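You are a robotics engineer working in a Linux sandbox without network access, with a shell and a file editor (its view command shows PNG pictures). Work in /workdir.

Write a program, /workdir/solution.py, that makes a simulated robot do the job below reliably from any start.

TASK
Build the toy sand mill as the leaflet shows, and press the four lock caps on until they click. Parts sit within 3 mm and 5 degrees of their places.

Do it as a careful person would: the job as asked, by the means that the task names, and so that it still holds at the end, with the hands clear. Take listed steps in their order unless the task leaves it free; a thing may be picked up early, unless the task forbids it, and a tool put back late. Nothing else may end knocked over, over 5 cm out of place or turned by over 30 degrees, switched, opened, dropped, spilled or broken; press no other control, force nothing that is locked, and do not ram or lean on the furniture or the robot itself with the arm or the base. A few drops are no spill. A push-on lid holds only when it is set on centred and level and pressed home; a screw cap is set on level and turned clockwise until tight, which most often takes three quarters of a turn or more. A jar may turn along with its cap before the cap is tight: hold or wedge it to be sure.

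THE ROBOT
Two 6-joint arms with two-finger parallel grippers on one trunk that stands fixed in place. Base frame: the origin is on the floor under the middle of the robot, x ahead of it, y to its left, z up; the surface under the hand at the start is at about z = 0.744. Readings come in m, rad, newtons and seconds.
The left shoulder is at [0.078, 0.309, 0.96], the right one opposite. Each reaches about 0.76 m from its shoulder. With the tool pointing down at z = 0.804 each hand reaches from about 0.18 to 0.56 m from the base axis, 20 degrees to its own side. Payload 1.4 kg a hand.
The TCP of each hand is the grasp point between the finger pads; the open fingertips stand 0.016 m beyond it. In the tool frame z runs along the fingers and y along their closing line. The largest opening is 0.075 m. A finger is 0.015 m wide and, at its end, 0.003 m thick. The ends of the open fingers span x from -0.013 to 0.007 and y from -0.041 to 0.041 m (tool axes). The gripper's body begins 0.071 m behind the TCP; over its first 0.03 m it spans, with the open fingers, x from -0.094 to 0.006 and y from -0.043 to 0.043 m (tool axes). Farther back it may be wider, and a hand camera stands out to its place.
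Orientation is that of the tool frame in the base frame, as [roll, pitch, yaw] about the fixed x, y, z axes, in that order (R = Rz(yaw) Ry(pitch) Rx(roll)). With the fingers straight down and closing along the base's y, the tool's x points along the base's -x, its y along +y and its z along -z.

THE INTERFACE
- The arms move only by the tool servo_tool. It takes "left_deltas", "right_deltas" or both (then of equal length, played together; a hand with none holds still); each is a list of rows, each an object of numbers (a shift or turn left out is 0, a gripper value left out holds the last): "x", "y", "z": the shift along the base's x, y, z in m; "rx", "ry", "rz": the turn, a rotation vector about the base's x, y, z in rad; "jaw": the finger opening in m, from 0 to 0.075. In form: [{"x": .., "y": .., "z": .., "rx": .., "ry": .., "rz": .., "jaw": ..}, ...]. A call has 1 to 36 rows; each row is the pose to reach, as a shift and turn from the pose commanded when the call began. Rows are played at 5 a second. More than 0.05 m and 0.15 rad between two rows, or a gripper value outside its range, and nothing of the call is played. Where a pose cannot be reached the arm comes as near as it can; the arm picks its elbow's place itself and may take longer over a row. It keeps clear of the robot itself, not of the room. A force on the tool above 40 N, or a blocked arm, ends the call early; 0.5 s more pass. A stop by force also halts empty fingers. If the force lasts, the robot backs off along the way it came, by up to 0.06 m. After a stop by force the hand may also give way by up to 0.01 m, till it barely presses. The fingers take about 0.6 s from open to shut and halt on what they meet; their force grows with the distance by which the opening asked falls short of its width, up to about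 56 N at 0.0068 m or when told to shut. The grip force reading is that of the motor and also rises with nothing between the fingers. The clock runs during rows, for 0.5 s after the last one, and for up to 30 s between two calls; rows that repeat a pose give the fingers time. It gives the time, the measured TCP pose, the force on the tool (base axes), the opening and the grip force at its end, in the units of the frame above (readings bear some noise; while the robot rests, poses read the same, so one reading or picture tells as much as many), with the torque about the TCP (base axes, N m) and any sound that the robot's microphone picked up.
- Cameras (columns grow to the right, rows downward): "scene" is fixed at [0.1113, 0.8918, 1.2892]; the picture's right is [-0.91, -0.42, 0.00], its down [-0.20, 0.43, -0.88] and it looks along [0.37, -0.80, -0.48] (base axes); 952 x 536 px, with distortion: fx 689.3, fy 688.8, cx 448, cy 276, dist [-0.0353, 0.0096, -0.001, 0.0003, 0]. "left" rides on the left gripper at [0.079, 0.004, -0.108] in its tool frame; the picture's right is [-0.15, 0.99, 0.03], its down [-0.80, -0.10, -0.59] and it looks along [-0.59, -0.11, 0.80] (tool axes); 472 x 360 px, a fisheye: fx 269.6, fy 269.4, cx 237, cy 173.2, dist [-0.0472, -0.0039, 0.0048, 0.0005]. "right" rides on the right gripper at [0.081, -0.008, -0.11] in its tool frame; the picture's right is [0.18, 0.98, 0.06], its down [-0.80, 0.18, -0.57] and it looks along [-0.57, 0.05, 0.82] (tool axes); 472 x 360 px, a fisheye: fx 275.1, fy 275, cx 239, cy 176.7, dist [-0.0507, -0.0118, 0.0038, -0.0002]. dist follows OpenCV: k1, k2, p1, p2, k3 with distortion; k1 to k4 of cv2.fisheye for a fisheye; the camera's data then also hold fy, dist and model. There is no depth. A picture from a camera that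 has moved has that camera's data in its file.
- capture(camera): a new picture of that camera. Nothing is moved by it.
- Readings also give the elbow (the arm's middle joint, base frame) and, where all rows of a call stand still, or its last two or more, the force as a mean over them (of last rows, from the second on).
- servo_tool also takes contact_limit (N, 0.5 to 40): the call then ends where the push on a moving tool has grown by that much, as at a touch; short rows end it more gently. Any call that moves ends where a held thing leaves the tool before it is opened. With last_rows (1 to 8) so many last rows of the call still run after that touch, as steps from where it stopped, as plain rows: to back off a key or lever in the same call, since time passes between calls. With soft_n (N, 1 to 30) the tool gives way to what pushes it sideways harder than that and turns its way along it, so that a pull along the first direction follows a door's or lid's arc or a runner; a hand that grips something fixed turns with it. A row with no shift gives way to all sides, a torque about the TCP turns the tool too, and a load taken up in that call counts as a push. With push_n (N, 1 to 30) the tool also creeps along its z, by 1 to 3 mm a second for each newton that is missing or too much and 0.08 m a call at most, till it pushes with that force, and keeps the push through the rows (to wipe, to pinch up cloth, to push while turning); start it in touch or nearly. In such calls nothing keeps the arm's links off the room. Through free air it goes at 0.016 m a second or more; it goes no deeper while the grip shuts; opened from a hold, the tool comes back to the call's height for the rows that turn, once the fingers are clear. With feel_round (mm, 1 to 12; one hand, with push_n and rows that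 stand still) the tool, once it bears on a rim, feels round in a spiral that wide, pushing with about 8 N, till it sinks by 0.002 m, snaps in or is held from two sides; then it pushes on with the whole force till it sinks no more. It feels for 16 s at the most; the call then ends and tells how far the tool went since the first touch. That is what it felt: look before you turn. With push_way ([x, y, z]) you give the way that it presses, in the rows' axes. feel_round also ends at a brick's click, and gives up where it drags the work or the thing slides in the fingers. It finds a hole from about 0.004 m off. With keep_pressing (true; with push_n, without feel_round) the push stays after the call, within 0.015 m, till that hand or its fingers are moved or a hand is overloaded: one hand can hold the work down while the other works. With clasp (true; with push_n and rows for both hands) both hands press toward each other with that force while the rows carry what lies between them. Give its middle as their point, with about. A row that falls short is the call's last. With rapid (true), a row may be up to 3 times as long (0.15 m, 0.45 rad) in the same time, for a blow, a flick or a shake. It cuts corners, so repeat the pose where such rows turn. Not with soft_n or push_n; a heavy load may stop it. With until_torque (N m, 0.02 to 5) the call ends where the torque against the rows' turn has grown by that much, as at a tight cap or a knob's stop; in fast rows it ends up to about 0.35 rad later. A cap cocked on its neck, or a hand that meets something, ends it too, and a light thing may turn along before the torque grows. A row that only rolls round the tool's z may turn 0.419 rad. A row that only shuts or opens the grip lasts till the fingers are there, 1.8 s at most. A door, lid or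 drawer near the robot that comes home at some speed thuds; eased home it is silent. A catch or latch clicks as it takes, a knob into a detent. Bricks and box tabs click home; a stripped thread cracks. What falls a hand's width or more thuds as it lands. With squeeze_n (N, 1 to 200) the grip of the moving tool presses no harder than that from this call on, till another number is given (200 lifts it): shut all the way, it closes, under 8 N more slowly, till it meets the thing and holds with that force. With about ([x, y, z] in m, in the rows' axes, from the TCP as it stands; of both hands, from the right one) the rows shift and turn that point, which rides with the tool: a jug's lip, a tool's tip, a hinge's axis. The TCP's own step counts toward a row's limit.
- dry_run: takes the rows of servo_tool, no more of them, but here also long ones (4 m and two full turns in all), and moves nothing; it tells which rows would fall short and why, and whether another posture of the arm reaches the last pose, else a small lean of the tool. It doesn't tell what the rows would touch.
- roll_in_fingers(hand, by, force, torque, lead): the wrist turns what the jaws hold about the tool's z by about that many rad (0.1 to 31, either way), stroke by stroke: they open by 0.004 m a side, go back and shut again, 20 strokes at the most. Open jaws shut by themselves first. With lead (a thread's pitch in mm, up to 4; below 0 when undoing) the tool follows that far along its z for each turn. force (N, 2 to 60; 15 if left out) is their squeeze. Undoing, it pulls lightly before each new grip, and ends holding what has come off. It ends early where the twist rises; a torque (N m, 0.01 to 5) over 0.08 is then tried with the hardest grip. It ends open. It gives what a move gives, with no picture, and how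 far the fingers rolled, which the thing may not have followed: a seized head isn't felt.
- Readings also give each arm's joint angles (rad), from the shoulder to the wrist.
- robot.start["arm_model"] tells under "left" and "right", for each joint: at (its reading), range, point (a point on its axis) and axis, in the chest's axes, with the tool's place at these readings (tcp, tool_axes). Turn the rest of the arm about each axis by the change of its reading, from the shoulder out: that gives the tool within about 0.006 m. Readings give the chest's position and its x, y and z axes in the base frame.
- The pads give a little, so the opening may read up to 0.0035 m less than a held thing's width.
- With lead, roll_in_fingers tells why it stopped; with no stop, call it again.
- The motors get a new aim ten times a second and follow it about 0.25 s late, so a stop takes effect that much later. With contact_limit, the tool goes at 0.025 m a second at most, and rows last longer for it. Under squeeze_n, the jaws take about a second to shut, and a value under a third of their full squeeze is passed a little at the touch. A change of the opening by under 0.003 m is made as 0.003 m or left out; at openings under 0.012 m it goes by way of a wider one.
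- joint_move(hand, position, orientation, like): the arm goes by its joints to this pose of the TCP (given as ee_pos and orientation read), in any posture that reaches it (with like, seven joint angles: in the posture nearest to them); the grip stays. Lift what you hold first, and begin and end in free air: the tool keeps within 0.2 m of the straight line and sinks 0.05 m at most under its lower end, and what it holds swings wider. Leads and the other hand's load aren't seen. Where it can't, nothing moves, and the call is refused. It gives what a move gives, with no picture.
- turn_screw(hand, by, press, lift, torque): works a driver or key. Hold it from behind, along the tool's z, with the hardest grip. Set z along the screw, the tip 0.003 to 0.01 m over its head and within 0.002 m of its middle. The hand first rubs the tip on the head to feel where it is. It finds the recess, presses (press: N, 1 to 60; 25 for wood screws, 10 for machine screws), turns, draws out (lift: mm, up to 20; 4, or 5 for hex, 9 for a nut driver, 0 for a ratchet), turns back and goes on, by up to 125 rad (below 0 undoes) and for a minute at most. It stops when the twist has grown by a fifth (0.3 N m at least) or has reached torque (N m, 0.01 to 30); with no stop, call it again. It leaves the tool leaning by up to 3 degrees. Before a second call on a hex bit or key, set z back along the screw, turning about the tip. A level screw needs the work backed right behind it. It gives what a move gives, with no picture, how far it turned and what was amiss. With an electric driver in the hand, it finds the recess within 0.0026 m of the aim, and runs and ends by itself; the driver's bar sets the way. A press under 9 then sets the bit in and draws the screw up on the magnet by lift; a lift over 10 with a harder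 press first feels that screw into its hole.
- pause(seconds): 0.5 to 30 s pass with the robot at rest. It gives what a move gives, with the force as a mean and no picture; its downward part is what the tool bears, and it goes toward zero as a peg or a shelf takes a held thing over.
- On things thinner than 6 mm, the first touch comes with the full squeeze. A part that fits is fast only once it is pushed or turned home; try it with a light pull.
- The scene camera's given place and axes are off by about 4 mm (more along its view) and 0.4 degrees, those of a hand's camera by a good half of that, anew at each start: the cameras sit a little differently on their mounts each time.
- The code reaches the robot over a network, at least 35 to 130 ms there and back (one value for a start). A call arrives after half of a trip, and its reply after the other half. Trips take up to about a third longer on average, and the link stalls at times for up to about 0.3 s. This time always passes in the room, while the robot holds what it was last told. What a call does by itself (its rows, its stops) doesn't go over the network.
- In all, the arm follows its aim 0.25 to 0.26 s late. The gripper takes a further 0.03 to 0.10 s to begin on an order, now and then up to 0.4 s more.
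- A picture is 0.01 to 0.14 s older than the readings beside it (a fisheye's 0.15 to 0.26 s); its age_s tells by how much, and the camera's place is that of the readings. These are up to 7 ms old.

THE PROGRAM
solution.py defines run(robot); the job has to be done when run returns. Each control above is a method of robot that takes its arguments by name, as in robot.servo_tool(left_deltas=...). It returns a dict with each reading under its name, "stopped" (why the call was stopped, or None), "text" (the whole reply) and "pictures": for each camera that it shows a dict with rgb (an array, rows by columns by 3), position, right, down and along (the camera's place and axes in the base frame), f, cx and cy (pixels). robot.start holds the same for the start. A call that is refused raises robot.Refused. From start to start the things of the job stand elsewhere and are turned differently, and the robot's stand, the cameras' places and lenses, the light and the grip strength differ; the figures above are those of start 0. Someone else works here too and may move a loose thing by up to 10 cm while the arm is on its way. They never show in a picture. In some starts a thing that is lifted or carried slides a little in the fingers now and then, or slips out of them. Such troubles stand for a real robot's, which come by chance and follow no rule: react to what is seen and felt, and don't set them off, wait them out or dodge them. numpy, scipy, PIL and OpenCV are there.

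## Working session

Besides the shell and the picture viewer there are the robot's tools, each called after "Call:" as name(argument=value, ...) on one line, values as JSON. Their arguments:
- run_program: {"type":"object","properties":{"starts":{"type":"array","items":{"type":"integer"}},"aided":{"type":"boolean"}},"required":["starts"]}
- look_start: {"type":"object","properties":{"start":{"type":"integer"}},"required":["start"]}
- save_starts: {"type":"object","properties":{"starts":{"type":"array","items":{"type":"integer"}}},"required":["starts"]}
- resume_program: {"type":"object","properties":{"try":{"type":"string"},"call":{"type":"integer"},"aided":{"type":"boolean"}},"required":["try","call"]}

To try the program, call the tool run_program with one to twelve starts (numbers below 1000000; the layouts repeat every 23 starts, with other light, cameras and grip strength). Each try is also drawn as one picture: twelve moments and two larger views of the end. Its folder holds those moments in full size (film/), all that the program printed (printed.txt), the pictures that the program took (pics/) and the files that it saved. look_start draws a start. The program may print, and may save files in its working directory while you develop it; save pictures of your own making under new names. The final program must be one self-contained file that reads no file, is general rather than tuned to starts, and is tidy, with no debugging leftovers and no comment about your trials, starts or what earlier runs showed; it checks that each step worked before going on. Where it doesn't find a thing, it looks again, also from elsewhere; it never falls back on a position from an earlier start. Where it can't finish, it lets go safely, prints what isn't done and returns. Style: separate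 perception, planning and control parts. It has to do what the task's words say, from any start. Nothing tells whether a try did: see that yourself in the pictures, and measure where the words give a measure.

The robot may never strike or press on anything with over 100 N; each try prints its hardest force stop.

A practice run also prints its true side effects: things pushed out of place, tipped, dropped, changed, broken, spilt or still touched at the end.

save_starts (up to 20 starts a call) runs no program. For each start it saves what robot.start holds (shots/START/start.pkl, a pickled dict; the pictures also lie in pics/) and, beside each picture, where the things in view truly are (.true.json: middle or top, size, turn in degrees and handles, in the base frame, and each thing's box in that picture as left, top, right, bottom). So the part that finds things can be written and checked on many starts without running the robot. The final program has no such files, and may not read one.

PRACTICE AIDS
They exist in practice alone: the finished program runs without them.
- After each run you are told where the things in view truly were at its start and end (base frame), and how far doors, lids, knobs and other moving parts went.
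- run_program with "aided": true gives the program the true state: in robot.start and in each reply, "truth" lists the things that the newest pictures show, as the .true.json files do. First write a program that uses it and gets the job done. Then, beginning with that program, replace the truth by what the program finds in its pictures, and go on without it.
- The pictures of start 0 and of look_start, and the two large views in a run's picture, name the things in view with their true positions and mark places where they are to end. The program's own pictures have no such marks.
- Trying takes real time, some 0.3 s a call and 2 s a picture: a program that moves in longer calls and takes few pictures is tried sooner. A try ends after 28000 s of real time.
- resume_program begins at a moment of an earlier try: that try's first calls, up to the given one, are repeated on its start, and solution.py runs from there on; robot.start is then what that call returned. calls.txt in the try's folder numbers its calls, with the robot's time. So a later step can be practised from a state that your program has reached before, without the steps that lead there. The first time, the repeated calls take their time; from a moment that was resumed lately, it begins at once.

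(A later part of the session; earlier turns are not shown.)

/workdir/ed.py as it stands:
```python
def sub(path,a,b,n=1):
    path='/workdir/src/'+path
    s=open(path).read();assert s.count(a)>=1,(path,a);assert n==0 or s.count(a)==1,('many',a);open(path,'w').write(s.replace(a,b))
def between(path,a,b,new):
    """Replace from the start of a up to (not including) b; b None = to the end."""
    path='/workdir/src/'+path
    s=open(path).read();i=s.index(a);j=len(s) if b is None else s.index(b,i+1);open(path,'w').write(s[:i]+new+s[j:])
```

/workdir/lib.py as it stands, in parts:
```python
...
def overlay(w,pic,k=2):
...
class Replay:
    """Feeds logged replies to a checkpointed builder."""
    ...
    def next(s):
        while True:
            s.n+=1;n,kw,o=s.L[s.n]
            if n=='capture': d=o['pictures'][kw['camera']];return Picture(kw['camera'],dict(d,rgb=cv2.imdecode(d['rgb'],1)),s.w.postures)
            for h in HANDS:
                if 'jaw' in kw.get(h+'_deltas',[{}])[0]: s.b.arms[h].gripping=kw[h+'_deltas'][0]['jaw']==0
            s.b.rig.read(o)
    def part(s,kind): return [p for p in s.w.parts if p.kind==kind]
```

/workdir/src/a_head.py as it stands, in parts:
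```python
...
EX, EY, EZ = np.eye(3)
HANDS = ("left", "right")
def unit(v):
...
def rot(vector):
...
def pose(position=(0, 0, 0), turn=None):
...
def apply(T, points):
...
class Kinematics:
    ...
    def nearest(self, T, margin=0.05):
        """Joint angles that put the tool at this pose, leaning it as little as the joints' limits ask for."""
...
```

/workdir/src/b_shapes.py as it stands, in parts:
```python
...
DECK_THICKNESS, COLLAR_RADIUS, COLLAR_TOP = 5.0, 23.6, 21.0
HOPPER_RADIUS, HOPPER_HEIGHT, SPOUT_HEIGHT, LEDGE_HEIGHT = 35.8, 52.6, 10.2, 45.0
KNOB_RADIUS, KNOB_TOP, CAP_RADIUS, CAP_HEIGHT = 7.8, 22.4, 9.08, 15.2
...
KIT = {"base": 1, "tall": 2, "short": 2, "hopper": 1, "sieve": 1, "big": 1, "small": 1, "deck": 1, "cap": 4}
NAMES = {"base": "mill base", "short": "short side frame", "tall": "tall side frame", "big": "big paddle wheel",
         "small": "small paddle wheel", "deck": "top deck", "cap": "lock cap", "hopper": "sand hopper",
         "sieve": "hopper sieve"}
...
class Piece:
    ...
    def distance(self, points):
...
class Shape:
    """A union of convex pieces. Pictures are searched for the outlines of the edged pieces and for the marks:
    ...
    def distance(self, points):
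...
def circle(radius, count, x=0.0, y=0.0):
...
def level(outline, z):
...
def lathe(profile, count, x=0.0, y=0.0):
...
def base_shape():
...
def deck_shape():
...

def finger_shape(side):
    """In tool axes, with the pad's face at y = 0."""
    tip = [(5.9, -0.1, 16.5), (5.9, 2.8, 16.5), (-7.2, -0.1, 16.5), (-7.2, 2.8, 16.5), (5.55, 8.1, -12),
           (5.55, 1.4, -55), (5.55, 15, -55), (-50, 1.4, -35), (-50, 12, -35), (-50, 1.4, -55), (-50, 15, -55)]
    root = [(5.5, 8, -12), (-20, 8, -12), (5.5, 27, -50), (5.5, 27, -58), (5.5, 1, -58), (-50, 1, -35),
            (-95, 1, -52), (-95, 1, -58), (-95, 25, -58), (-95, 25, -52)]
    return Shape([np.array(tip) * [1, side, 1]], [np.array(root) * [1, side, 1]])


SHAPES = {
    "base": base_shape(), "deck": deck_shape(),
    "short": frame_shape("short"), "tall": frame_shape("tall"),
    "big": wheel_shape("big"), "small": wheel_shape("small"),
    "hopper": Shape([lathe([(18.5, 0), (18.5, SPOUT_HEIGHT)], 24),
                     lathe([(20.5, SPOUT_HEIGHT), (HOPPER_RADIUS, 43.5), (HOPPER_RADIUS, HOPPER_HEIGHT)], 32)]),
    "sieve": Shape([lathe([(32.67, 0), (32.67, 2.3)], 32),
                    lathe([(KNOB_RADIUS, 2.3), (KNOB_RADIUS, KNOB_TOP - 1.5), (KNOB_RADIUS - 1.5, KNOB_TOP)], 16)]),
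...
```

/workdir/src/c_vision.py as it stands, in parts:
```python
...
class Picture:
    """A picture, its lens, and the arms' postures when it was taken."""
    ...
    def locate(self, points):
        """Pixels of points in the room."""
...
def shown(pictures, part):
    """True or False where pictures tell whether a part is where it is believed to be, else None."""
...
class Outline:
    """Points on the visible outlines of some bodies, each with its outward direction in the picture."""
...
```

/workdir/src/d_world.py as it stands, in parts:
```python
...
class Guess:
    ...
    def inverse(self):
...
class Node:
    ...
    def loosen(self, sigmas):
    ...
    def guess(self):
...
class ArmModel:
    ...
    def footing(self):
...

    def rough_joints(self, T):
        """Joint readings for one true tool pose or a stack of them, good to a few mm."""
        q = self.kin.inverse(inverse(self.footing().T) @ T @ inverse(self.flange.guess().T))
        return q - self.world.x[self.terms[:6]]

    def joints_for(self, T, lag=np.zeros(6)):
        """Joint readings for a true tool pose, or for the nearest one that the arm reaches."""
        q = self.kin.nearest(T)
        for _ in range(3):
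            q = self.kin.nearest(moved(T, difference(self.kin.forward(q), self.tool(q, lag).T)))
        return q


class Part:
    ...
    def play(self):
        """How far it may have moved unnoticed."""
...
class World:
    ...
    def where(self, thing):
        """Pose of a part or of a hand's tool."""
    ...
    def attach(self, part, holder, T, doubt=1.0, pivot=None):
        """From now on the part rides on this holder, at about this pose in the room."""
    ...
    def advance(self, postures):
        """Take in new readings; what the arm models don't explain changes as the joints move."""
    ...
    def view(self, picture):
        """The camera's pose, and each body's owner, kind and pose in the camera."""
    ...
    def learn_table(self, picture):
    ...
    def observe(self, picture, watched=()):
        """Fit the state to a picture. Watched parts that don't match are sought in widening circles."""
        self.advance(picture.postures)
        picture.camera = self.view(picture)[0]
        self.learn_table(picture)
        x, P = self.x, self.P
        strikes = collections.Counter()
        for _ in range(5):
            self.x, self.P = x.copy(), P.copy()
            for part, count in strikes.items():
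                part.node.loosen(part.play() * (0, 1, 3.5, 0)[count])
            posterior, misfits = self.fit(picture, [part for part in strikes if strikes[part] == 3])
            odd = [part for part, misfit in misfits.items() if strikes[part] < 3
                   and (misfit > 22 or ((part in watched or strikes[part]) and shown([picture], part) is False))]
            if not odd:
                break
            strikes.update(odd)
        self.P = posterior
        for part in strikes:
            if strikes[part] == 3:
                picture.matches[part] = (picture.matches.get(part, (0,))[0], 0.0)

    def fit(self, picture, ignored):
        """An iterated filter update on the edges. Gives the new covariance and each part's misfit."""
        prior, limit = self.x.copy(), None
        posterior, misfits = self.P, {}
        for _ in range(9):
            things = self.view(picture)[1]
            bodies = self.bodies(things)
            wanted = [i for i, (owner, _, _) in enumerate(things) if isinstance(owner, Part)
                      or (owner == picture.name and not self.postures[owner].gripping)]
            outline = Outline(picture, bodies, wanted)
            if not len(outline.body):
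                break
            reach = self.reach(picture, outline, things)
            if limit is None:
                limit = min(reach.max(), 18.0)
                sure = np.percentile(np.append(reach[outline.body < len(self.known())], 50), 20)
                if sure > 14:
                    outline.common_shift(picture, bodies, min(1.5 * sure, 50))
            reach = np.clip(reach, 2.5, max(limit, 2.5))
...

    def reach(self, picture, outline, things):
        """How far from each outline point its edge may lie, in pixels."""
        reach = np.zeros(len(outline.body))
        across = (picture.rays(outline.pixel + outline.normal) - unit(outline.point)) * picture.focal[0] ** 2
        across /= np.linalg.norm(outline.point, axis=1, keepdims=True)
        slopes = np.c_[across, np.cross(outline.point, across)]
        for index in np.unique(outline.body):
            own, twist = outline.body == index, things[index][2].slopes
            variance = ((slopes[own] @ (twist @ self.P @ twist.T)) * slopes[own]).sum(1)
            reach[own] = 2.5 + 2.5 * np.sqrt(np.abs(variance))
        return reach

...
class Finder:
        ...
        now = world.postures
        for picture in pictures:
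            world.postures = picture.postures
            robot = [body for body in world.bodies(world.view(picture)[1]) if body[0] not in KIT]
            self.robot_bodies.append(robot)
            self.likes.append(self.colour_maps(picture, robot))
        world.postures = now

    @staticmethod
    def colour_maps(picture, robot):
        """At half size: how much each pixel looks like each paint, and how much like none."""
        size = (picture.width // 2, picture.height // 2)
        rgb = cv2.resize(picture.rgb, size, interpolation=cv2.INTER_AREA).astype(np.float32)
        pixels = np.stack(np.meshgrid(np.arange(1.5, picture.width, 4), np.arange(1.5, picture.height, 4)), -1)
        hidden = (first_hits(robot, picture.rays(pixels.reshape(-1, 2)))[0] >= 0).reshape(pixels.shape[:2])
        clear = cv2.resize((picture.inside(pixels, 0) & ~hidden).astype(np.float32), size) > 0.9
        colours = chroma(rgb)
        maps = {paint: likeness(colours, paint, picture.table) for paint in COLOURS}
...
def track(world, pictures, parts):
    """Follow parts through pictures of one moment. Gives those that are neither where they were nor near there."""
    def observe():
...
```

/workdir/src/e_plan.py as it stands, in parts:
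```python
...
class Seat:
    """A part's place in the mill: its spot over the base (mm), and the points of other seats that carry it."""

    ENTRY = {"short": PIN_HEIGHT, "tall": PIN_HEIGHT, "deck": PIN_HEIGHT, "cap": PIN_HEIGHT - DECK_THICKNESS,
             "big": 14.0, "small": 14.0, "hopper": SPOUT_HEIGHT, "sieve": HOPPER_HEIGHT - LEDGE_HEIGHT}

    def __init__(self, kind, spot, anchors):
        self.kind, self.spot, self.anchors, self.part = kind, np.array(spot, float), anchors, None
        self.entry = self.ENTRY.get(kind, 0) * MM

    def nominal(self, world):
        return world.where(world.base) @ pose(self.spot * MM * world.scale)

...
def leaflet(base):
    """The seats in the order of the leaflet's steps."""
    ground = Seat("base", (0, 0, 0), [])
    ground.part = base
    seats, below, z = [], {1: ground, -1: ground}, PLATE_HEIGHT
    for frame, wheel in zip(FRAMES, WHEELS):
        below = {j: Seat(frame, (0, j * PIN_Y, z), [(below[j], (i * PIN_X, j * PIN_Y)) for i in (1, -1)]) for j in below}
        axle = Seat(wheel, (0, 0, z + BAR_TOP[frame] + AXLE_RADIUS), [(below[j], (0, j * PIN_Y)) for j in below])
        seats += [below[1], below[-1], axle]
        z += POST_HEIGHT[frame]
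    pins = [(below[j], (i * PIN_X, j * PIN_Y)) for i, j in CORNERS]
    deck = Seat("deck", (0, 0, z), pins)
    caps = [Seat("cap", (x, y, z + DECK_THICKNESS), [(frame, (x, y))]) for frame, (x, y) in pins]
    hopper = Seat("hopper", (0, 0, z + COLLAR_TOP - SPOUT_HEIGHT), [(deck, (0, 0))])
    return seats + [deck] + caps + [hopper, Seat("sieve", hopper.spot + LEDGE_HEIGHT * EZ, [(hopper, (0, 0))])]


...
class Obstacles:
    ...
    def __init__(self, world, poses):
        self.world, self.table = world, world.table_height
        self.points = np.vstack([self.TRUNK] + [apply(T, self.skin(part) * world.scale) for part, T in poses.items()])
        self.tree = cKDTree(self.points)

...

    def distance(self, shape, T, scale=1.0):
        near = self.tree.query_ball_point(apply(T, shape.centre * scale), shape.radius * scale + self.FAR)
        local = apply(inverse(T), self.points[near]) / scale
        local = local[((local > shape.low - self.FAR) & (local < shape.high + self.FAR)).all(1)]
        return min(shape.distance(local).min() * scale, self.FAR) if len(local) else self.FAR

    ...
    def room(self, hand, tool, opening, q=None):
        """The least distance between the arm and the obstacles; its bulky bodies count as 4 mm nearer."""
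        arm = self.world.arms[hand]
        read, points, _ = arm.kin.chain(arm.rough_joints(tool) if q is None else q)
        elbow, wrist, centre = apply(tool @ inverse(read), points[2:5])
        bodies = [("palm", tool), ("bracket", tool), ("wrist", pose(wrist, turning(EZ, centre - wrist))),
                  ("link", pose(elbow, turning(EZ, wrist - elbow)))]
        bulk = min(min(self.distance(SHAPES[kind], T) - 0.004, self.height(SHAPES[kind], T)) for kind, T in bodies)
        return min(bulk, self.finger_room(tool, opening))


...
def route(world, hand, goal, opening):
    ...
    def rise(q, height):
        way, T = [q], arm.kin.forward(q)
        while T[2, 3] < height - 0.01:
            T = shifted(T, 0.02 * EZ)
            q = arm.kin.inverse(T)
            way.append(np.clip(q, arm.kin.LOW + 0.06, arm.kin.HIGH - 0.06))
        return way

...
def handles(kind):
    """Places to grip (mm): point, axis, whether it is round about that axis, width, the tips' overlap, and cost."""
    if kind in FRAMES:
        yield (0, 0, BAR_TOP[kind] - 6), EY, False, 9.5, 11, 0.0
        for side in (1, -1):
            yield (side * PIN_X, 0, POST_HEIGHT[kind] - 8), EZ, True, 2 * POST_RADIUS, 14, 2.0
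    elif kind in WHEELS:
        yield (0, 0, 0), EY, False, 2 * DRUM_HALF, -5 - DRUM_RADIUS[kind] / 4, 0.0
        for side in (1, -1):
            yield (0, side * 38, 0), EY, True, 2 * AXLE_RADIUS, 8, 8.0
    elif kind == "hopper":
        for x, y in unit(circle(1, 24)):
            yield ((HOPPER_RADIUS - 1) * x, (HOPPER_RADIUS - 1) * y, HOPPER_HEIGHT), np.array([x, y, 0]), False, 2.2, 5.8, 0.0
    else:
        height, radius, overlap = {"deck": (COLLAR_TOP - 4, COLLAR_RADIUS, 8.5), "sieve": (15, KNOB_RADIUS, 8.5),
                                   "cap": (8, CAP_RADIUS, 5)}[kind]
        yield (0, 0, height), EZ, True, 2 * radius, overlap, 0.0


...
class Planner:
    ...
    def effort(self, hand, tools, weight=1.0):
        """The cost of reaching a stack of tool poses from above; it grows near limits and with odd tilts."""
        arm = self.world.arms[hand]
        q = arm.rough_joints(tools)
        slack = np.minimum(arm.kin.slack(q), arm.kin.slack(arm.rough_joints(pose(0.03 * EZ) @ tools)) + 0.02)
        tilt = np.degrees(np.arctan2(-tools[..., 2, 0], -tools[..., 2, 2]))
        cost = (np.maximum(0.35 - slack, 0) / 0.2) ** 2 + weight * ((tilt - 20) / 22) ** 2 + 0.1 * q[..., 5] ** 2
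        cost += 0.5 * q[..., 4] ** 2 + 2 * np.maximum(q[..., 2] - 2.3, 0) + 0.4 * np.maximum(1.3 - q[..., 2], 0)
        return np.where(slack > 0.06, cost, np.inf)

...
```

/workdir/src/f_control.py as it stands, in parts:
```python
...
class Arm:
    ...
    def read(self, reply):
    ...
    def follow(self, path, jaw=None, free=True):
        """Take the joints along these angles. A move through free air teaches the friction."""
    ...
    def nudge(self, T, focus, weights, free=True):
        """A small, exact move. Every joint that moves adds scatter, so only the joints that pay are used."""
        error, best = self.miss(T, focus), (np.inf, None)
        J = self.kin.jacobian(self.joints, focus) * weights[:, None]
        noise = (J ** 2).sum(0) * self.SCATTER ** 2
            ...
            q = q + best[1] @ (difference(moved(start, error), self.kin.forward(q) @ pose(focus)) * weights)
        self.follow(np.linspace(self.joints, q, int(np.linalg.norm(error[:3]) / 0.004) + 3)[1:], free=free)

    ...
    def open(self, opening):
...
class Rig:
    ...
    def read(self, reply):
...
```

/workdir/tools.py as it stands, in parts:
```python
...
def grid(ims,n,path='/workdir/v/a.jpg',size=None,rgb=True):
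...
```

```bash
cd /workdir && cat > p.py <<'E'
from ed import *
between('d_world.py','    def rough_joints(self, T):','    def joints_for','''    def true_joints(self, T):
        """The true joint angles for one tool pose or a stack of them."""
        return self.kin.inverse(inverse(self.footing().T) @ T @ inverse(self.flange.guess().T))

    def slack(self, q):
        """Distance of true joint angles from the limits, which hold for the readings too."""
        return np.minimum(self.kin.slack(q), self.kin.slack(q - self.world.x[self.terms[:6]]))

''')
sub('e_plan.py','arm.rough_joints(tool) if q is None else q','arm.true_joints(tool) if q is None else q')
sub('e_plan.py','''        q = arm.rough_joints(tools)
        slack = np.minimum(arm.kin.slack(q), arm.kin.slack(arm.rough_joints(pose(0.03 * EZ) @ tools)) + 0.02)
''','''        q = arm.true_joints(tools)
        slack = np.minimum(arm.slack(q), arm.slack(arm.true_joints(pose(0.025 * EZ) @ tools)) + 0.02)
''')
sub('e_plan.py','''            q = arm.kin.inverse(T)
            way.append(np.clip(q, arm.kin.LOW + 0.06, arm.kin.HIGH - 0.06))
''','''            way.append(arm.kin.nearest(T))
''')
sub('f_control.py','''        self.follow(np.linspace(self.joints, q, int(''','''        if self.kin.slack(q) < 0.03 or np.abs(q - self.joints).max() > 0.3:
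            q = self.model.joints_for(T)
        self.follow(np.linspace(self.joints, q, int(''')
# --- hopper
sub('b_shapes.py','35.8, 52.6, 10.2, 45.0','35.8, 52.6, 10.2, 47.0')
sub('b_shapes.py','''def finger_shape(side):''','''def hopper_shape():
    outer, inner = circle(HOPPER_RADIUS, 24), circle(HOPPER_RADIUS - HOPPER_WALL, 24)
    sectors = [np.vstack([outer[[k - 1, k]], inner[[k - 1, k]]]) for k in range(24)]
    rim = [np.vstack([level(sector, 43.5), level(sector, HOPPER_HEIGHT)]) for sector in sectors]
    funnel = lathe([(20.5, SPOUT_HEIGHT), (HOPPER_RADIUS - 0.2, 43.5), (HOPPER_RADIUS - 0.2, LEDGE_HEIGHT - 1)], 24)
    return Shape(rim + [lathe([(18.5, 0), (18.5, SPOUT_HEIGHT)], 24)], [funnel])


def finger_shape(side):''')
sub('b_shapes.py','''    "hopper": Shape([lathe([(18.5, 0), (18.5, SPOUT_HEIGHT)], 24),
                     lathe([(20.5, SPOUT_HEIGHT), (HOPPER_RADIUS, 43.5), (HOPPER_RADIUS, HOPPER_HEIGHT)], 32)]),
''','')
sub('b_shapes.py','"base": base_shape(), "deck": deck_shape(),','"base": base_shape(), "deck": deck_shape(), "hopper": hopper_shape(),')
sub('b_shapes.py','HOPPER_RADIUS, HOPPER_HEIGHT, SPOUT_HEIGHT, LEDGE_HEIGHT = 35.8, 52.6,','HOPPER_RADIUS, HOPPER_WALL, HOPPER_HEIGHT, SPOUT_HEIGHT, LEDGE_HEIGHT = 35.8, 2.0, 52.6,')
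between('e_plan.py','''    @staticmethod
    def skin(part):''','    def distance(self, shape','')
sub('e_plan.py','self.skin(part) * world.scale','part.shape.skin * world.scale')
sub('e_plan.py','"hopper": SPOUT_HEIGHT,','"hopper": COLLAR_TOP - DECK_THICKNESS,')
sub('e_plan.py','z + COLLAR_TOP - SPOUT_HEIGHT)','z + DECK_THICKNESS + 0.8)')
sub('e_plan.py','False, 2.2, 5.8, 0.0','False, HOPPER_WALL, 4.2, 0.0')
# --- vision
sub('d_world.py','''            wanted = [i for i, (owner, _, _) in enumerate(things) if isinstance(owner, Part)
                      or (owner == picture.name and not self.postures[owner].gripping)]
            outline = Outline(picture, bodies, wanted)
''','''            outline = Outline(picture, bodies, [i for i, thing in enumerate(things) if self.telling(picture, *thing)])
''')
sub('d_world.py','''    def reach(self, picture, outline, things):''','''    def telling(self, picture, owner, kind, guess):
        """Whether a body's edges are of use. Seen edge on, the sieve's glossy face shows no colour."""
        if kind == "sieve":
            return abs(unit(guess.T[:3, 3]) @ guess.T[:3, 2]) > 0.4
        return kind in KIT or (owner == picture.name and not self.postures[owner].gripping)

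    def reach(self, picture, outline, things):''')
sub('d_world.py','''            strikes.update(odd)
''','''            strikes.update({part: 3 if part.holder in HANDS and part.holder != picture.name else 1 for part in odd})
''')
E
python3 p.py; sed -n 1,40p t21.py; python3 - <<'E'
import re
s=open('/workdir/lib.py').read()
s=s.replace("s.b.arms[h].gripping","s.b.rig.arms[h].gripping")
open('/workdir/lib.py','w').write(s)
E
```

```text
from lib import *
name,lay='005_start10',10
L=load(name);w=World(L[0][2]);pics=[]
for n,kw,o in L:
    if n!='capture': post={h:Posture(w.arms[h].kin.inverse(read_pose(o,h)),np.zeros(6),o[h+'_finger_gap'],False) for h in HANDS}
    pics+=[Picture(c,p,post) for c,p in o['pictures'].items()]
by={c:[p for p in pics if p.name==c] for c in('scene','left','right')}
S=by['scene'][1:2]+by['left'][:6]+by['right'][:6];w.advance(post)
of=Finder.refine
def rf(s,k,T):
    r=of(s,k,T)
    if k=='small': print(np.degrees(heading(T)),np.degrees(heading(r[0])),r[0][:3,3],r[1:])
    return r
Finder.refine=rf
make_map(w,S);print(compare(w,lay));part=[p for p in w.parts if p.kind=='small'][0];ims=[]
print([t for t in LAY[10] if 'small' in t['name']])
for p in S:
    if p.matches.get(part,(0,))[0]>5:
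        ims.append(cv2.getRectSubPix(overlay(w,p,4),(400,400),tuple(map(float,4*p.locate(w.where(part)[None,:3,3])[0]))));print(p.name,p.matches[part],p.table)
grid(ims,4)
```

```bash
cd /workdir && cat > p.py <<'E'
from ed import *
between('d_world.py','    def observe(self, picture, watched=()):','    def fit(self, picture','''    def observe(self, picture, watched=()):
        """Fit the state to a picture. Parts that don't match are sought in widening circles, and then left out.
        Whether a part has moved in a hand is for that hand's camera to tell."""
        self.advance(picture.postures)
        picture.camera = self.view(picture)[0]
        self.learn_table(picture)
        x, P, strikes = self.x, self.P, collections.Counter()
        afar = [part for part in self.parts if part.holder in HANDS and part.holder != picture.name]
        for _ in range(5):
            self.x, self.P = x.copy(), P.copy()
            for part, count in strikes.items():
                part.node.loosen(part.play() * (0, 1, 3.5, 0)[count])
            ignored = [part for part in strikes if strikes[part] == 3]
            posterior, misfits = self.fit(picture, ignored)
            odd = [part for part, misfit in misfits.items() if part not in ignored
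                   and (misfit > 22 or ((part in watched or strikes[part]) and shown([picture], part) is False))]
            if not odd:
                break
            strikes.update({part: 3 if part in afar else 1 for part in odd})
        self.P = posterior
        for part in ignored:
            picture.matches[part] = (picture.matches.get(part, (0,))[0] * (part not in afar), 0.0)

''')
E
python3 p.py; cat > t24.py <<'E'
from lib import *
# t24 run checkpoint end kind : replays the tracking of one part
run,c0,c1,kind=sys.argv[1],int(sys.argv[2]),int(sys.argv[3]),sys.argv[4]
R=Replay(run,c0);w=R.w;part=R.part(kind)[int(sys.argv[5]) if sys.argv[5:] else 0];ims=[];np.set_printoptions(precision=1)
seat=[s for s in leaflet(w.base) if s.kind==kind][0]
while R.n<c1:
    R.n+=1;n,kw,o=R.L[R.n]
    if n=='capture':
        d=o['pictures'][kw['camera']];p=Picture(kw['camera'],dict(d,rgb=cv2.imdecode(d['rgb'],1)),w.postures);t=time.time()
        lost=list(track(w,[p],[part]));tr=[t for t in o['truth'] if t['name']==NAMES[kind]];b=[t for t in o['truth'] if t['name']=='mill base']
        rel=inverse(w.where(w.base))@w.where(part);s=''
        if tr and b:
            B=pose(b[0]['centre'][:2]+[b[0]['foot_top_z'][0]],rot(EZ*np.radians(b[0]['yaw'])));tr=min(tr,key=lambda t:np.linalg.norm(t['centre']-w.where(part)[:3,3]));s=(apply(rel,part.shape.centre*w.scale)-apply(inverse(B),tr['centre']))*1000,tr['tilt']
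        print(R.n,p.name,'%.2fs'%(time.time()-t),{k.kind:'%d/%.2f'%v for k,v in p.matches.items() if k.kind in(kind,'hopper')},'LOST' if lost else '',rel[:3,3]*1000/w.scale,'tilt %.1f'%np.degrees(np.arccos(rel[2,2])),'err',s)
        k=3 if p.name!='scene' else 5
        ims.append(cv2.getRectSubPix(overlay(w,p,k),(560,560),tuple(map(float,k*p.locate(apply(w.where(part),part.shape.centre)[None])[0]))));continue
    ev=None
    for h in HANDS:
        if 'jaw' in kw.get(h+'_deltas',[{}])[0]:
            g=kw[h+'_deltas'][0]['jaw']==0
            if g!=R.b.rig.arms[h].gripping: ev=(h,g,w.where(part))
            R.b.rig.arms[h].gripping=g
    R.b.rig.read(o)
    if ev: w.attach(part,ev[0],ev[2],pivot=0.01*EZ) if ev[1] else w.attach(part,w.base,ev[2],2.0);print('grip' if ev[1] else 'open')
grid(ims[-12:],4,size=(450,450))
E
python3 t24.py 009_start6 343 370 hopper; python3 t24.py 009_start7 303 359 hopper;python3 t24.py 009_start7 359 397 sieve
```

```text
348 left 0.07s {'hopper': '121/0.88'}  [-136.3   99.7   -0.2] tilt 0.2 err (array([-278.5,  202.2,   -1.5]), 0)
350 left 0.06s {'hopper': '117/0.74'}  [-136.3   99.7   -0.2] tilt 0.2 err (array([-278.5,  202.2,   -1.5]), 0)
grip
353 left 0.08s {'hopper': '112/0.90'}  [-134.5  101.    28.6] tilt 1.9 err (array([-276.3,  203.7,   -0.3]), 2)
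354 scene 0.06s {'hopper': '36/0.97'}  [-134.6  101.    28.5] tilt 1.8 err (array([-276.3,  203.7,   -0.3]), 2)
356 left 0.09s {'hopper': '112/0.89'}  [  1.8   0.8 191.7] tilt 0.8 err (array([ 1.2, -0.4, -0.5]), 1)
357 scene 0.07s {'hopper': '41/0.88'}  [  1.6   0.6 191.6] tilt 0.7 err (array([ 1.1, -0.6, -0.7]), 1)
360 left 0.10s {'hopper': '111/0.80'}  [  0.3  -1.  173.4] tilt 0.2 err (array([-0.5, -3. , -1.2]), 1)
361 scene 0.07s {'hopper': '42/0.81'}  [  0.2  -1.1 173.2] tilt 0.3 err (array([-0.6, -3.1, -1.4]), 1)
363 left 0.08s {'hopper': '111/0.77'}  [  0.3  -0.1 173.1] tilt 0.5 err (array([-0.1, -1.2, -1.5]), 1)
364 scene 0.07s {'hopper': '41/0.76'}  [  0.2  -0.1 173. ] tilt 0.5 err (array([-0.1, -1.3, -1.6]), 1)
open
369 left 0.13s {'hopper': '102/0.96'}  [  2.4   1.5 158.5] tilt 0.6 err (array([3.1, 1.1, 0.7]), 0)
370 scene 0.06s {'hopper': '39/0.95'}  [  1.7   1.  157.2] tilt 0.6 err (array([ 2.4,  0.5, -0.6]), 0)
306 left 0.07s {'hopper': '116/0.90'}  [-173.8  307.9    0.4] tilt 0.1 err (array([ 2.2,  1.3, -1. ]), 0)
308 left 0.06s {'hopper': '113/0.87'}  [-173.8  308.     0.4] tilt 0.1 err (array([ 2.2,  1.3, -0.9]), 0)
grip
315 left 0.17s {'hopper': '105/0.85'}  [-165.6  316.5   23.4] tilt 12.5 err (array([ 2.5,  0. , -0.1]), 15)
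316 scene 0.09s {'hopper': '54/0.93'}  [-165.7  317.    22.6] tilt 12.9 err (array([ 2.3,  0.4, -0.9]), 15)
318 left 0.10s {'hopper': '100/0.76'}  [  0.6   2.5 193.2] tilt 0.5 err (array([ 1.4, -0.4,  0.2]), 2)
319 scene 0.06s {'hopper': '36/0.89'}  [  0.4   2.4 193.1] tilt 0.4 err (array([ 1.3, -0.5,  0.1]), 2)
324 left 0.10s {'hopper': '101/0.59'}  [  0.3  -0.3 172.2] tilt 0.2 err (array([ 0.7, -1.1,  0.7]), 2)
325 scene 0.07s {'hopper': '38/0.80'}  [  0.2  -0.4 172. ] tilt 0.2 err (array([ 0.5, -1.2,  0.5]), 2)
open
330 left 0.15s {'hopper': '97/0.91'}  [  0.8   1.6 158.3] tilt 0.3 err (array([2.1, 0.9, 1.1]), 0)
331 scene 0.11s {'hopper': '32/0.94'}  [  0.2   1.3 157.5] tilt 0.3 err (array([1.5, 0.5, 0.4]), 0)
333 left 0.10s {'hopper': '99/0.85'}  [  0.2   1.3 157.7] tilt 0.3 err (array([1.6, 0.6, 0.5]), 0)
335 left 0.11s {'hopper': '92/0.95'}  [  0.3   1.2 157.6] tilt 0.3 err (array([1.6, 0.5, 0.4]), 0)
grip
339 left 0.12s {'hopper': '108/0.93'}  [ -1.8   1.4 188.5] tilt 1.3 err (array([ 0.7, -0.4,  1.6]), 1)
340 scene 0.06s {'hopper': '42/0.90'}  [ -2.2   1.2 187.9] tilt 1.2 err (array([ 0.3, -0.6,  1. ]), 1)
342 left 0.10s {'hopper': '108/0.92'}  [  1.   -1.  194.9] tilt 0.6 err (array([ 2.7, -0.5,  0.7]), 1)
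343 scene 0.07s {'hopper': '41/0.79'}  [  0.5  -1.2 194.4] tilt 0.5 err (array([ 2.3, -0.7,  0.3]), 1)
349 left 0.09s {'hopper': '109/0.83'}  [ -0.   -1.5 173.3] tilt 0.6 err (array([ 1.9, -1. ,  0.7]), 1)
350 scene 0.06s {'hopper': '37/0.81'}  [ -0.3  -1.6 173. ] tilt 0.6 err (array([ 1.7, -1.1,  0.4]), 1)
352 left 0.06s {'hopper': '107/0.91'}  [ -0.1  -0.2 172.9] tilt 1.2 err (array([ 2.3, -1. ,  1.3]), 2)
353 scene 0.07s {'hopper': '38/0.74'}  [ -0.3  -0.3 172.7] tilt 1.1 err (array([ 2.1, -1.1,  1.1]), 2)
open
358 left 0.12s {'hopper': '100/0.95'}  [  2.4   0.2 158.6] tilt 1.0 err (array([ 1.9, -0.1,  2.3]), 0)
359 scene 0.06s {'hopper': '32/0.86'}  [  1.5  -0.1 157.6] tilt 0.9 err (array([ 1.2, -0.4,  1.4]), 0)
361 left 0.05s {'sieve': '86/1.00'}  [-83.5 500.8   0.5] tilt 0.5 err (array([ 2.8, -0.1, -0.6]), 0)
363 left 0.04s {'sieve': '83/1.00'}  [-83.5 500.8   0.5] tilt 0.5 err (array([ 2.8, -0.1, -0.6]), 0)
grip
368 left 0.04s {'sieve': '85/1.00'}  [-83.6 499.7  30.6] tilt 0.2 err (array([ 1.4, -0.6, -0.2]), 0)
369 scene 0.09s {'hopper': '8/0.00', 'sieve': '51/0.85'}  [-82.2 499.8  30.3] tilt 0.1 err (array([ 2.7, -0.5, -0.5]), 0)
371 left 0.10s {'hopper': '60/0.91', 'sieve': '85/1.00'}  [  0.8  -0.7 235.6] tilt 0.2 err (array([ 0.8, -0.7, -0.2]), 0)
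372 scene 0.06s {'hopper': '32/0.88'}  [  0.8  -0.7 235.6] tilt 0.2 err (array([ 0.8, -0.7, -0.2]), 0)
374 left 0.10s {'hopper': '51/0.98', 'sieve': '85/0.85'}  [  0.7  -0.8 212.9] tilt 0.1 err (array([ 0.7, -0.8, -0.4]), 0)
375 scene 0.06s {'hopper': '16/0.87'}  [  0.7  -0.8 212.9] tilt 0.1 err (array([ 0.7, -0.8, -0.4]), 0)
380 left 0.10s {'hopper': '53/0.94', 'sieve': '85/0.92'}  [  1.4  -0.8 216.1] tilt 0.4 err (array([ 0.5, -1.2, -0.3]), 0)
381 scene 0.06s {'hopper': '16/0.82'}  [  1.4  -0.8 216.1] tilt 0.4 err (array([ 0.5, -1.2, -0.3]), 0)
386 left 0.11s {'hopper': '54/0.94', 'sieve': '85/0.94'}  [  1.7  -0.6 221.6] tilt 1.3 err (array([ 0.5, -1. ,  0.1]), 1)
387 scene 0.06s {'hopper': '23/0.81'}  [  1.7  -0.6 221.6] tilt 1.3 err (array([ 0.5, -1. ,  0.1]), 1)
390 left 0.10s {'hopper': '51/0.98', 'sieve': '85/0.86'}  [  0.9  -0.7 213. ] tilt 0.3 err (array([ 0.9, -0.8, -0.3]), 0)
391 scene 0.06s {'hopper': '16/0.87'}  [  0.9  -0.7 213. ] tilt 0.3 err (array([ 0.9, -0.8, -0.4]), 0)
open
396 left 0.13s {'hopper': '141/0.92', 'sieve': '52/0.81'}  [  2.9  -0.9 205.2] tilt 1.8 err (array([ 1.7, -1.4,  2. ]), 0)
397 scene 0.06s {'hopper': '25/0.92'}  [  2.9  -0.9 205.2] tilt 1.8 err (array([ 1.7, -1.4,  2. ]), 0)
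```

View /workdir/v/a.jpg

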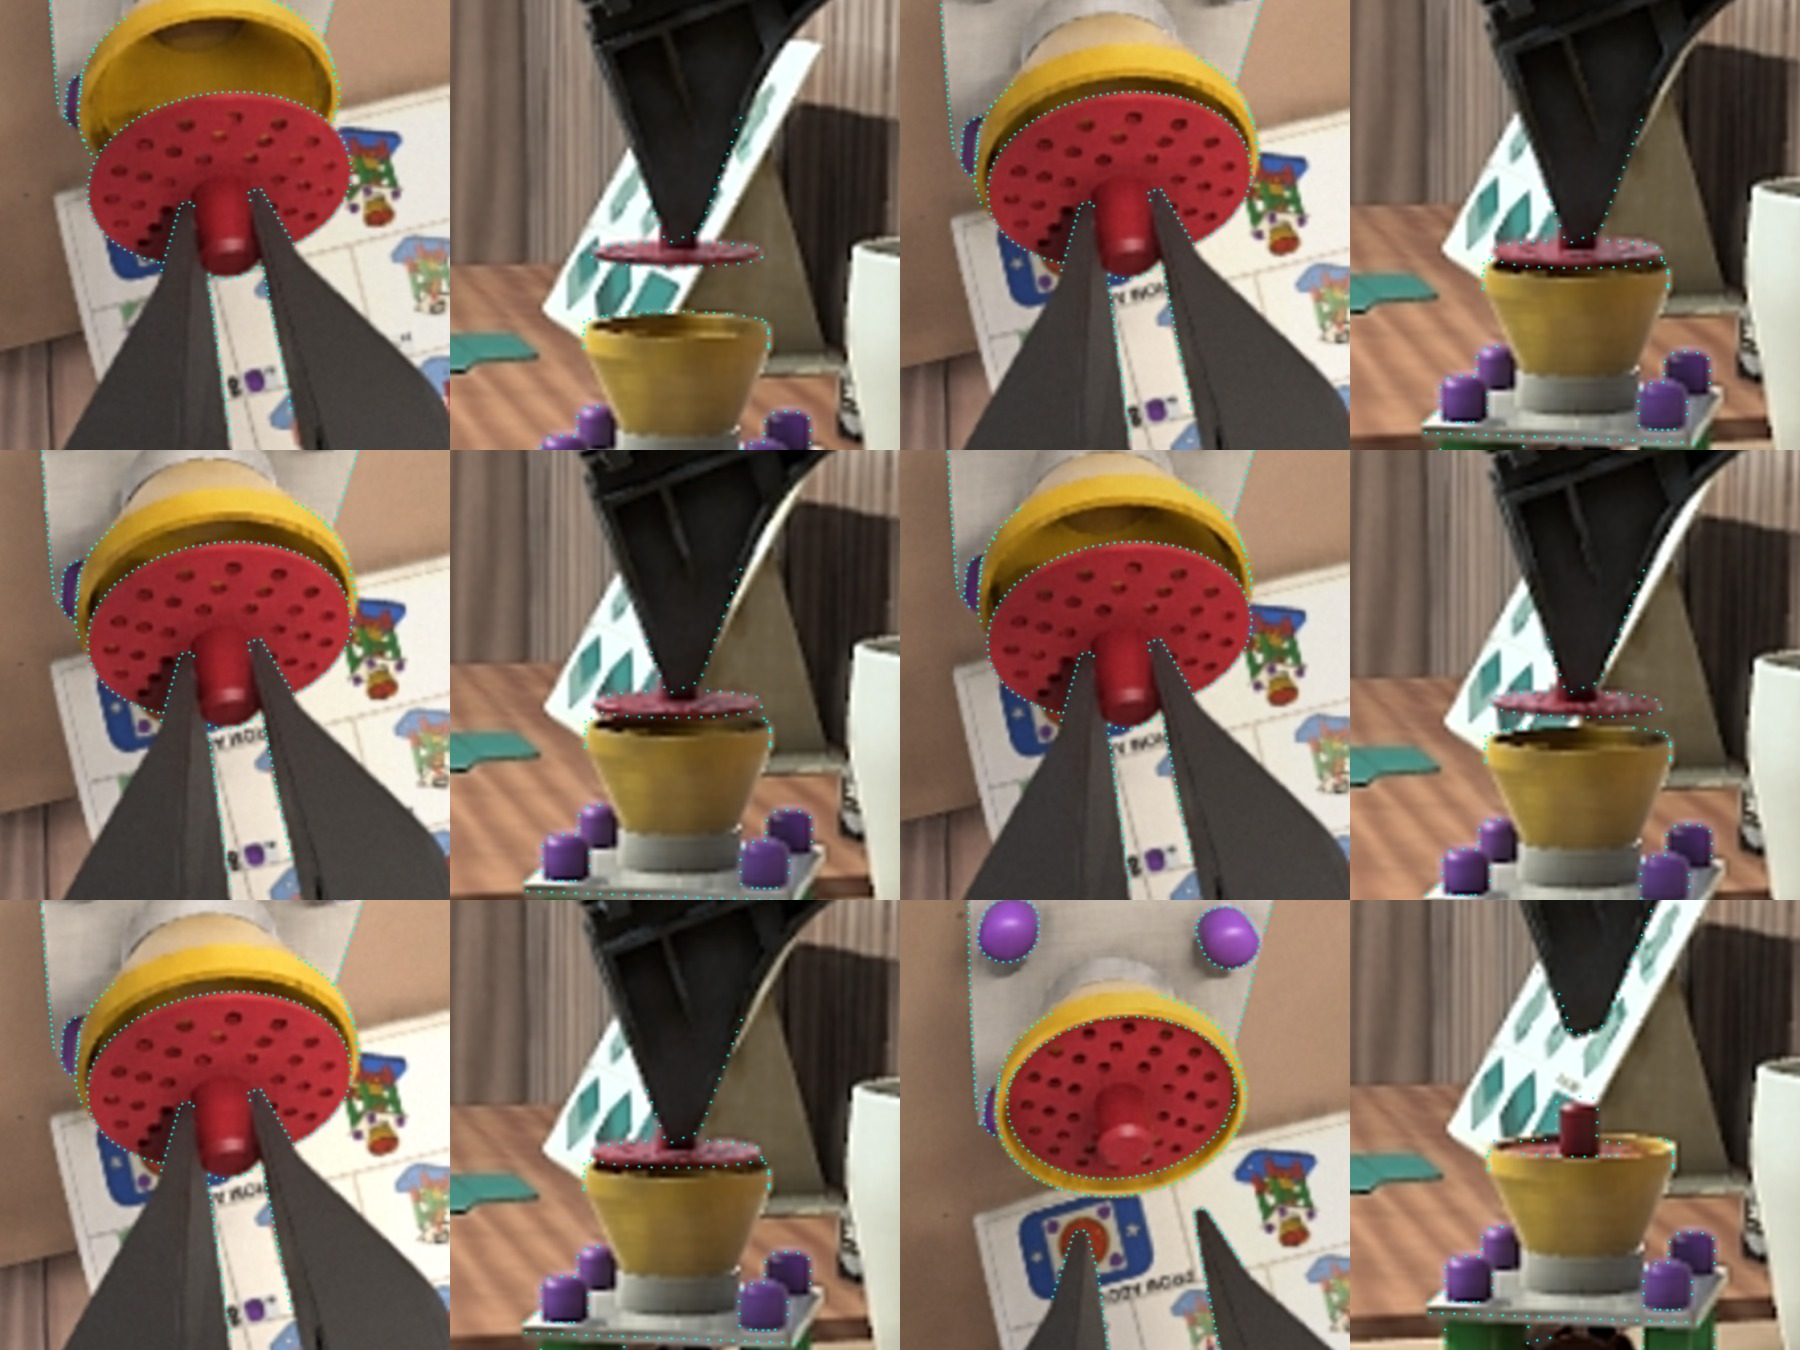

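```bash
cd /workdir && python3 - <<'E'
from ed import *
sub('b_shapes.py','52.6, 10.2, 47.0','52.6, 10.2, 46.2')
sub('b_shapes.py','LEDGE_HEIGHT - 1)]','LEDGE_HEIGHT)]')
sub('e_plan.py','z + DECK_THICKNESS + 0.8)','z + DECK_THICKNESS + 1.5)')
E
(timeout 500 python3 t15.py 0.012 0 1 2 3 4 5 6 7 8 9 10 11 > /tmp/a.txt &  timeout 500 python3 t15.py 0.012 12 13 14 15 16 17 18 19 20 21 22 > /tmp/b.txt; wait); cat /tmp/a.txt /tmp/b.txt
```

```text
0 4s sh:L20(0) sh:L20p(3) bi:R38(3) ta:L20(1) ta:L20(1) sm:L10(1) de:R38(1) ca:L20(1) ca:L30(1) ca:R38(2) ca:R38(2) ho:L20(0) si:R38(1)
1 3s sh:L30(1) sh:L30p(3) bi:R50>(6)R20(1) ta:L20p(3) ta:L20(0) sm:L50p>(7)R20(1) de:R20(0) ca:R20(1) ca:R20(1) ca:R30(2) ca:R30(2) ho:R50(3) si:R30(1)
2 3s sh:L30p(3) sh:L38p>(4)L30(0) bi:L20(1) ta:L30p(3) ta:L20(1) sm:L30(3) de:L50(3) ca:L38(2) ca:L30(2) ca:L38(2) ca:R45>(5)L30(1) ho:L30(0) si:L30(1)
3 2s sh:L20(0) sh:L20p(3) bi:R30(2) ta:L20(0) ta:L20(0) sm:R20>(4)L20(1) de:R30(1) ca:L30(1) ca:L20(1) ca:L30(1) ca:L38(2) ho:L20(0) si:L20(0)
4 3s sh:L20(0) sh:L10(1) bi:L10(1) ta:L20(0) ta:L20(0) sm:L20(1) de:L45(2) ca:L20(1) ca:L20(1) ca:L30(1) ca:R20>(4)L30(2) ho:L30(0) si:L30(1)
5 4s sh:L20(0) sh:L38p(6) bi:R20>(5)L20(1) ta:L20p(3) ta:L30p(3) sm:R30>(8)L30(5) de:L30(1) ca:L20(1) ca:L30(1) ca:R50(3) ca:R38(2) ho:L30(1) si:L38(1)
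6 3s sh:L20(0) sh:L10(0) bi:L10(1) ta:L20(0) ta:L20(0) sm:L20(2) de:L30(1) ca:L30(1) ca:L20(1) ca:R30(1) ca:L30(1) ho:L20(0) si:R30(1)
7 2s sh:L10(1) sh:L30(1) bi:L20(1) ta:L20(0) ta:L20(2) sm:L20(1) de:L20(0) ca:L20(1) ca:L20(1) ca:L30(1) ca:L38(2) ho:L20(0) si:L30(1)
8 3s sh:L10(1) sh:L30p>(3)L20(0) bi:NONE ta:L20(0) ta:L20(0) sm:R45p>(7)L20(1) de:R30(0) ca:L30(1) ca:R30(2) ca:R20(1) ca:R30(1) ho:L20(0) si:R45(2)
9 2s sh:L20(0) sh:L30p(3) bi:L30(2) ta:L20(0) ta:L20p(3) sm:L30(3) de:R38(1) ca:L30(1) ca:L38(2) ca:R30(1) ca:R30(2) ho:L30(0) si:R45(2)
10 4s sh:L20(0) sh:L38p>(4)L20(0) bi:L20(1) ta:L20(1) ta:L20p(3) sm:R20>(4)L20(1) de:R30(1) ca:L30(1) ca:R30(2) ca:L20(1) ca:R30(3) ho:R38(1) si:L30(1)
11 2s sh:R45p>(5)R30(0) sh:NONE bi:NONE ta:R20(0) ta:R30p(3) sm:R30p>(6)R20(1) de:R30(0) ca:R30(1) ca:R38(2) ca:R20(1) ca:R20(1) ho:R30(1) si:R30(1)
12 3s sh:L20(0) sh:L20p(6) bi:R30(2) ta:L20(0) ta:L20(1) sm:R20(1) de:R20(0) ca:R20(1) ca:L30(1) ca:L30(1) ca:L30(1) ho:L20(0) si:R30(1)
13 2s sh:L20(0) sh:L20p(3) bi:L30(2) ta:L20(0) ta:L20p(3) sm:L20(1) de:L20(0) ca:L20(1) ca:L20(1) ca:L30(1) ca:L20(2) ho:L20(0) si:L20(0)
14 3s sh:L30(1) sh:L38p>(4)L20(0) bi:L20(1) ta:L30p(3) ta:L38p>(4)L20(0) sm:L20(2) de:L45(2) ca:L30(2) ca:L20(1) ca:L20(1) ca:L30(1) ho:R38>(3)L30(0) si:R20>(3)L30(0)
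15 6s sh:L30p(4) sh:L38p(4) bi:L20(1) ta:L20(0) ta:L50p>(4)L20(0) sm:R20>(4)L20(1) de:R30(0) ca:L20(1) ca:L20(1) ca:R38(3) ca:L45(3) ho:R50(3) si:R38(1)
16 4s sh:R38p(4) sh:L20>(3)R30(1) bi:R38(3) ta:L50p(5) ta:L38p(4) sm:NONE de:NONE ca:R38(2) ca:R30(2) ca:R45(3) ca:R50(4) ho:R45(2) si:R45(3)
17 2s sh:L30(1) sh:L38(1) bi:R20(2) ta:L20(0) ta:L30p>(3)L20(0) sm:L20(2) de:R50(3) ca:R20(1) ca:R30(1) ca:L38(2) ca:NONE ho:R38(1) si:R38(1)
18 4s sh:L20(1) sh:L30p(3) bi:L20(1) ta:L20p(3) ta:L45p>(4)L20(0) sm:R38>(5)L20(2) de:R38(2) ca:L38(2) ca:L30(2) ca:R38(2) ca:R20>(4)L30(1) ho:L30(0) si:R45(2)
19 4s sh:L20(1) sh:L30p(3) bi:L10(1) ta:L20(1) ta:L20p(3) sm:L55p>(8)L20(2) de:L20(0) ca:R38(2) ca:R30(2) ca:R38(3) ca:L45(3) ho:R45(2) si:R45(3)
20 4s sh:L10(0) sh:L20p(3) bi:R20(1) ta:L20(0) ta:L38p(4) sm:L20(1) de:R20(0) ca:R30(1) ca:R30(2) ca:R38(2) ca:R38(3) ho:R20(0) si:R20(0)
21 2s sh:L20(0) sh:L30(1) bi:L10(1) ta:L20(1) ta:L20(1) sm:R20(2) de:L38(1) ca:R20(1) ca:R20(1) ca:R30(1) ca:L38(2) ho:R30(0) si:L20(0)
22 4s sh:L20(0) sh:L10(0) bi:R20(1) ta:L20(0) ta:L20p(3) sm:L20(1) de:R20(0) ca:L20(1) ca:L20(1) ca:R30(1) ca:R38(2) ho:R30(0) si:R30(1)
```

```bash
cd /workdir && cat t18.py; python3 t18.py 8 11 16 17
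```

```text
from t15 import *
ims=[]
for l in map(int,sys.argv[1:]):
    w,spots=mkworld(l);im=np.full((700,1100,3),235,np.uint8);px=lambda p:(int(550-p[1]*800),int(690-p[0]*800))
    col={'blue':(40,80,220),'red':(220,30,30),'orange':(250,130,0),'green':(30,160,30),'yellow':(220,200,0),'purple':(140,40,200),'white':(150,150,150)}
    for p in w.parts:
        for u in apply(w.where(p),p.shape.skin): cv2.circle(im,px(u),1,col[PAINT[p.kind]],-1)
        T=w.where(p);d=[(np.linalg.norm((T[:3,3]-w.arms[h].kin.origin)[:2]),h) for h in HANDS];r,h=min(d);v=T[:3,3]-w.arms[h].kin.origin
        if r>0.54: print(l,p.kind,h,'r %.3f'%r,T[:2,3],'yaw rel %.0f'%np.degrees(wrap(heading(T)-np.arctan2(v[1],v[0]),np.pi)),'table',round(w.table_height,3))
    for t in LAY[l]:
        if t['name'] not in KIND:
            c=t['centre'];s=t['size'];R=rot(EZ*np.radians(t['yaw']));P=[np.array(c)+R@[a*s[0]/2,b*s[1]/2,0] for a,b in CORNERS]
            cv2.polylines(im,[np.array([px(p) for p in P])],True,(0,0,0),1);cv2.putText(im,t['name'],px(c),0,0.5,(0,0,0))
    for h in HANDS:
        o=w.arms[h].kin.origin;cv2.circle(im,px(o),5,(0,0,0),-1)
        for r in (0.55,0.65): cv2.circle(im,px(o),int(r*800),(120,120,120),1)
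    cv2.putText(im,str(l),(10,30),0,1,(0,0,0),2);ims.append(im)
grid(ims,2,size=(880,560))
8 short left r 0.588 [0.636 0.181] yaw rel -68 table 0.742
8 sieve right r 0.641 [ 0.697 -0.37 ] yaw rel 84 table 0.742
8 big right r 0.689 [ 0.745 -0.225] yaw rel -43 table 0.742
8 small left r 0.659 [0.649 0.004] yaw rel -59 table 0.742
11 tall right r 0.617 [ 0.657 -0.144] yaw rel 38 table 0.735
11 short right r 0.656 [ 0.703 -0.172] yaw rel 46 table 0.735
11 short right r 0.758 [ 0.816 -0.24 ] yaw rel 60 table 0.735
11 big right r 0.732 [ 0.743 -0.038] yaw rel -10 table 0.735
11 small right r 0.548 [ 0.407 -0.724] yaw rel 80 table 0.735
16 base right r 0.601 [ 0.59  -0.016] yaw rel 38 table 0.731
16 hopper right r 0.567 [ 0.627 -0.297] yaw rel -18 table 0.731
16 deck right r 0.733 [ 0.786 -0.198] yaw rel -80 table 0.731
16 cap right r 0.574 [ 0.622 -0.181] yaw rel 18 table 0.731
17 tall left r 0.563 [0.623 0.317] yaw rel -50 table 0.748
17 short left r 0.611 [0.65  0.143] yaw rel 12 table 0.748
17 short left r 0.580 [0.632 0.206] yaw rel 21 table 0.748
17 hopper right r 0.593 [ 0.649 -0.235] yaw rel -1 table 0.748
17 deck left r 0.672 [0.666 0.009] yaw rel -17 table 0.748
17 cap right r 0.723 [ 0.759 -0.116] yaw rel -32 table 0.748
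```

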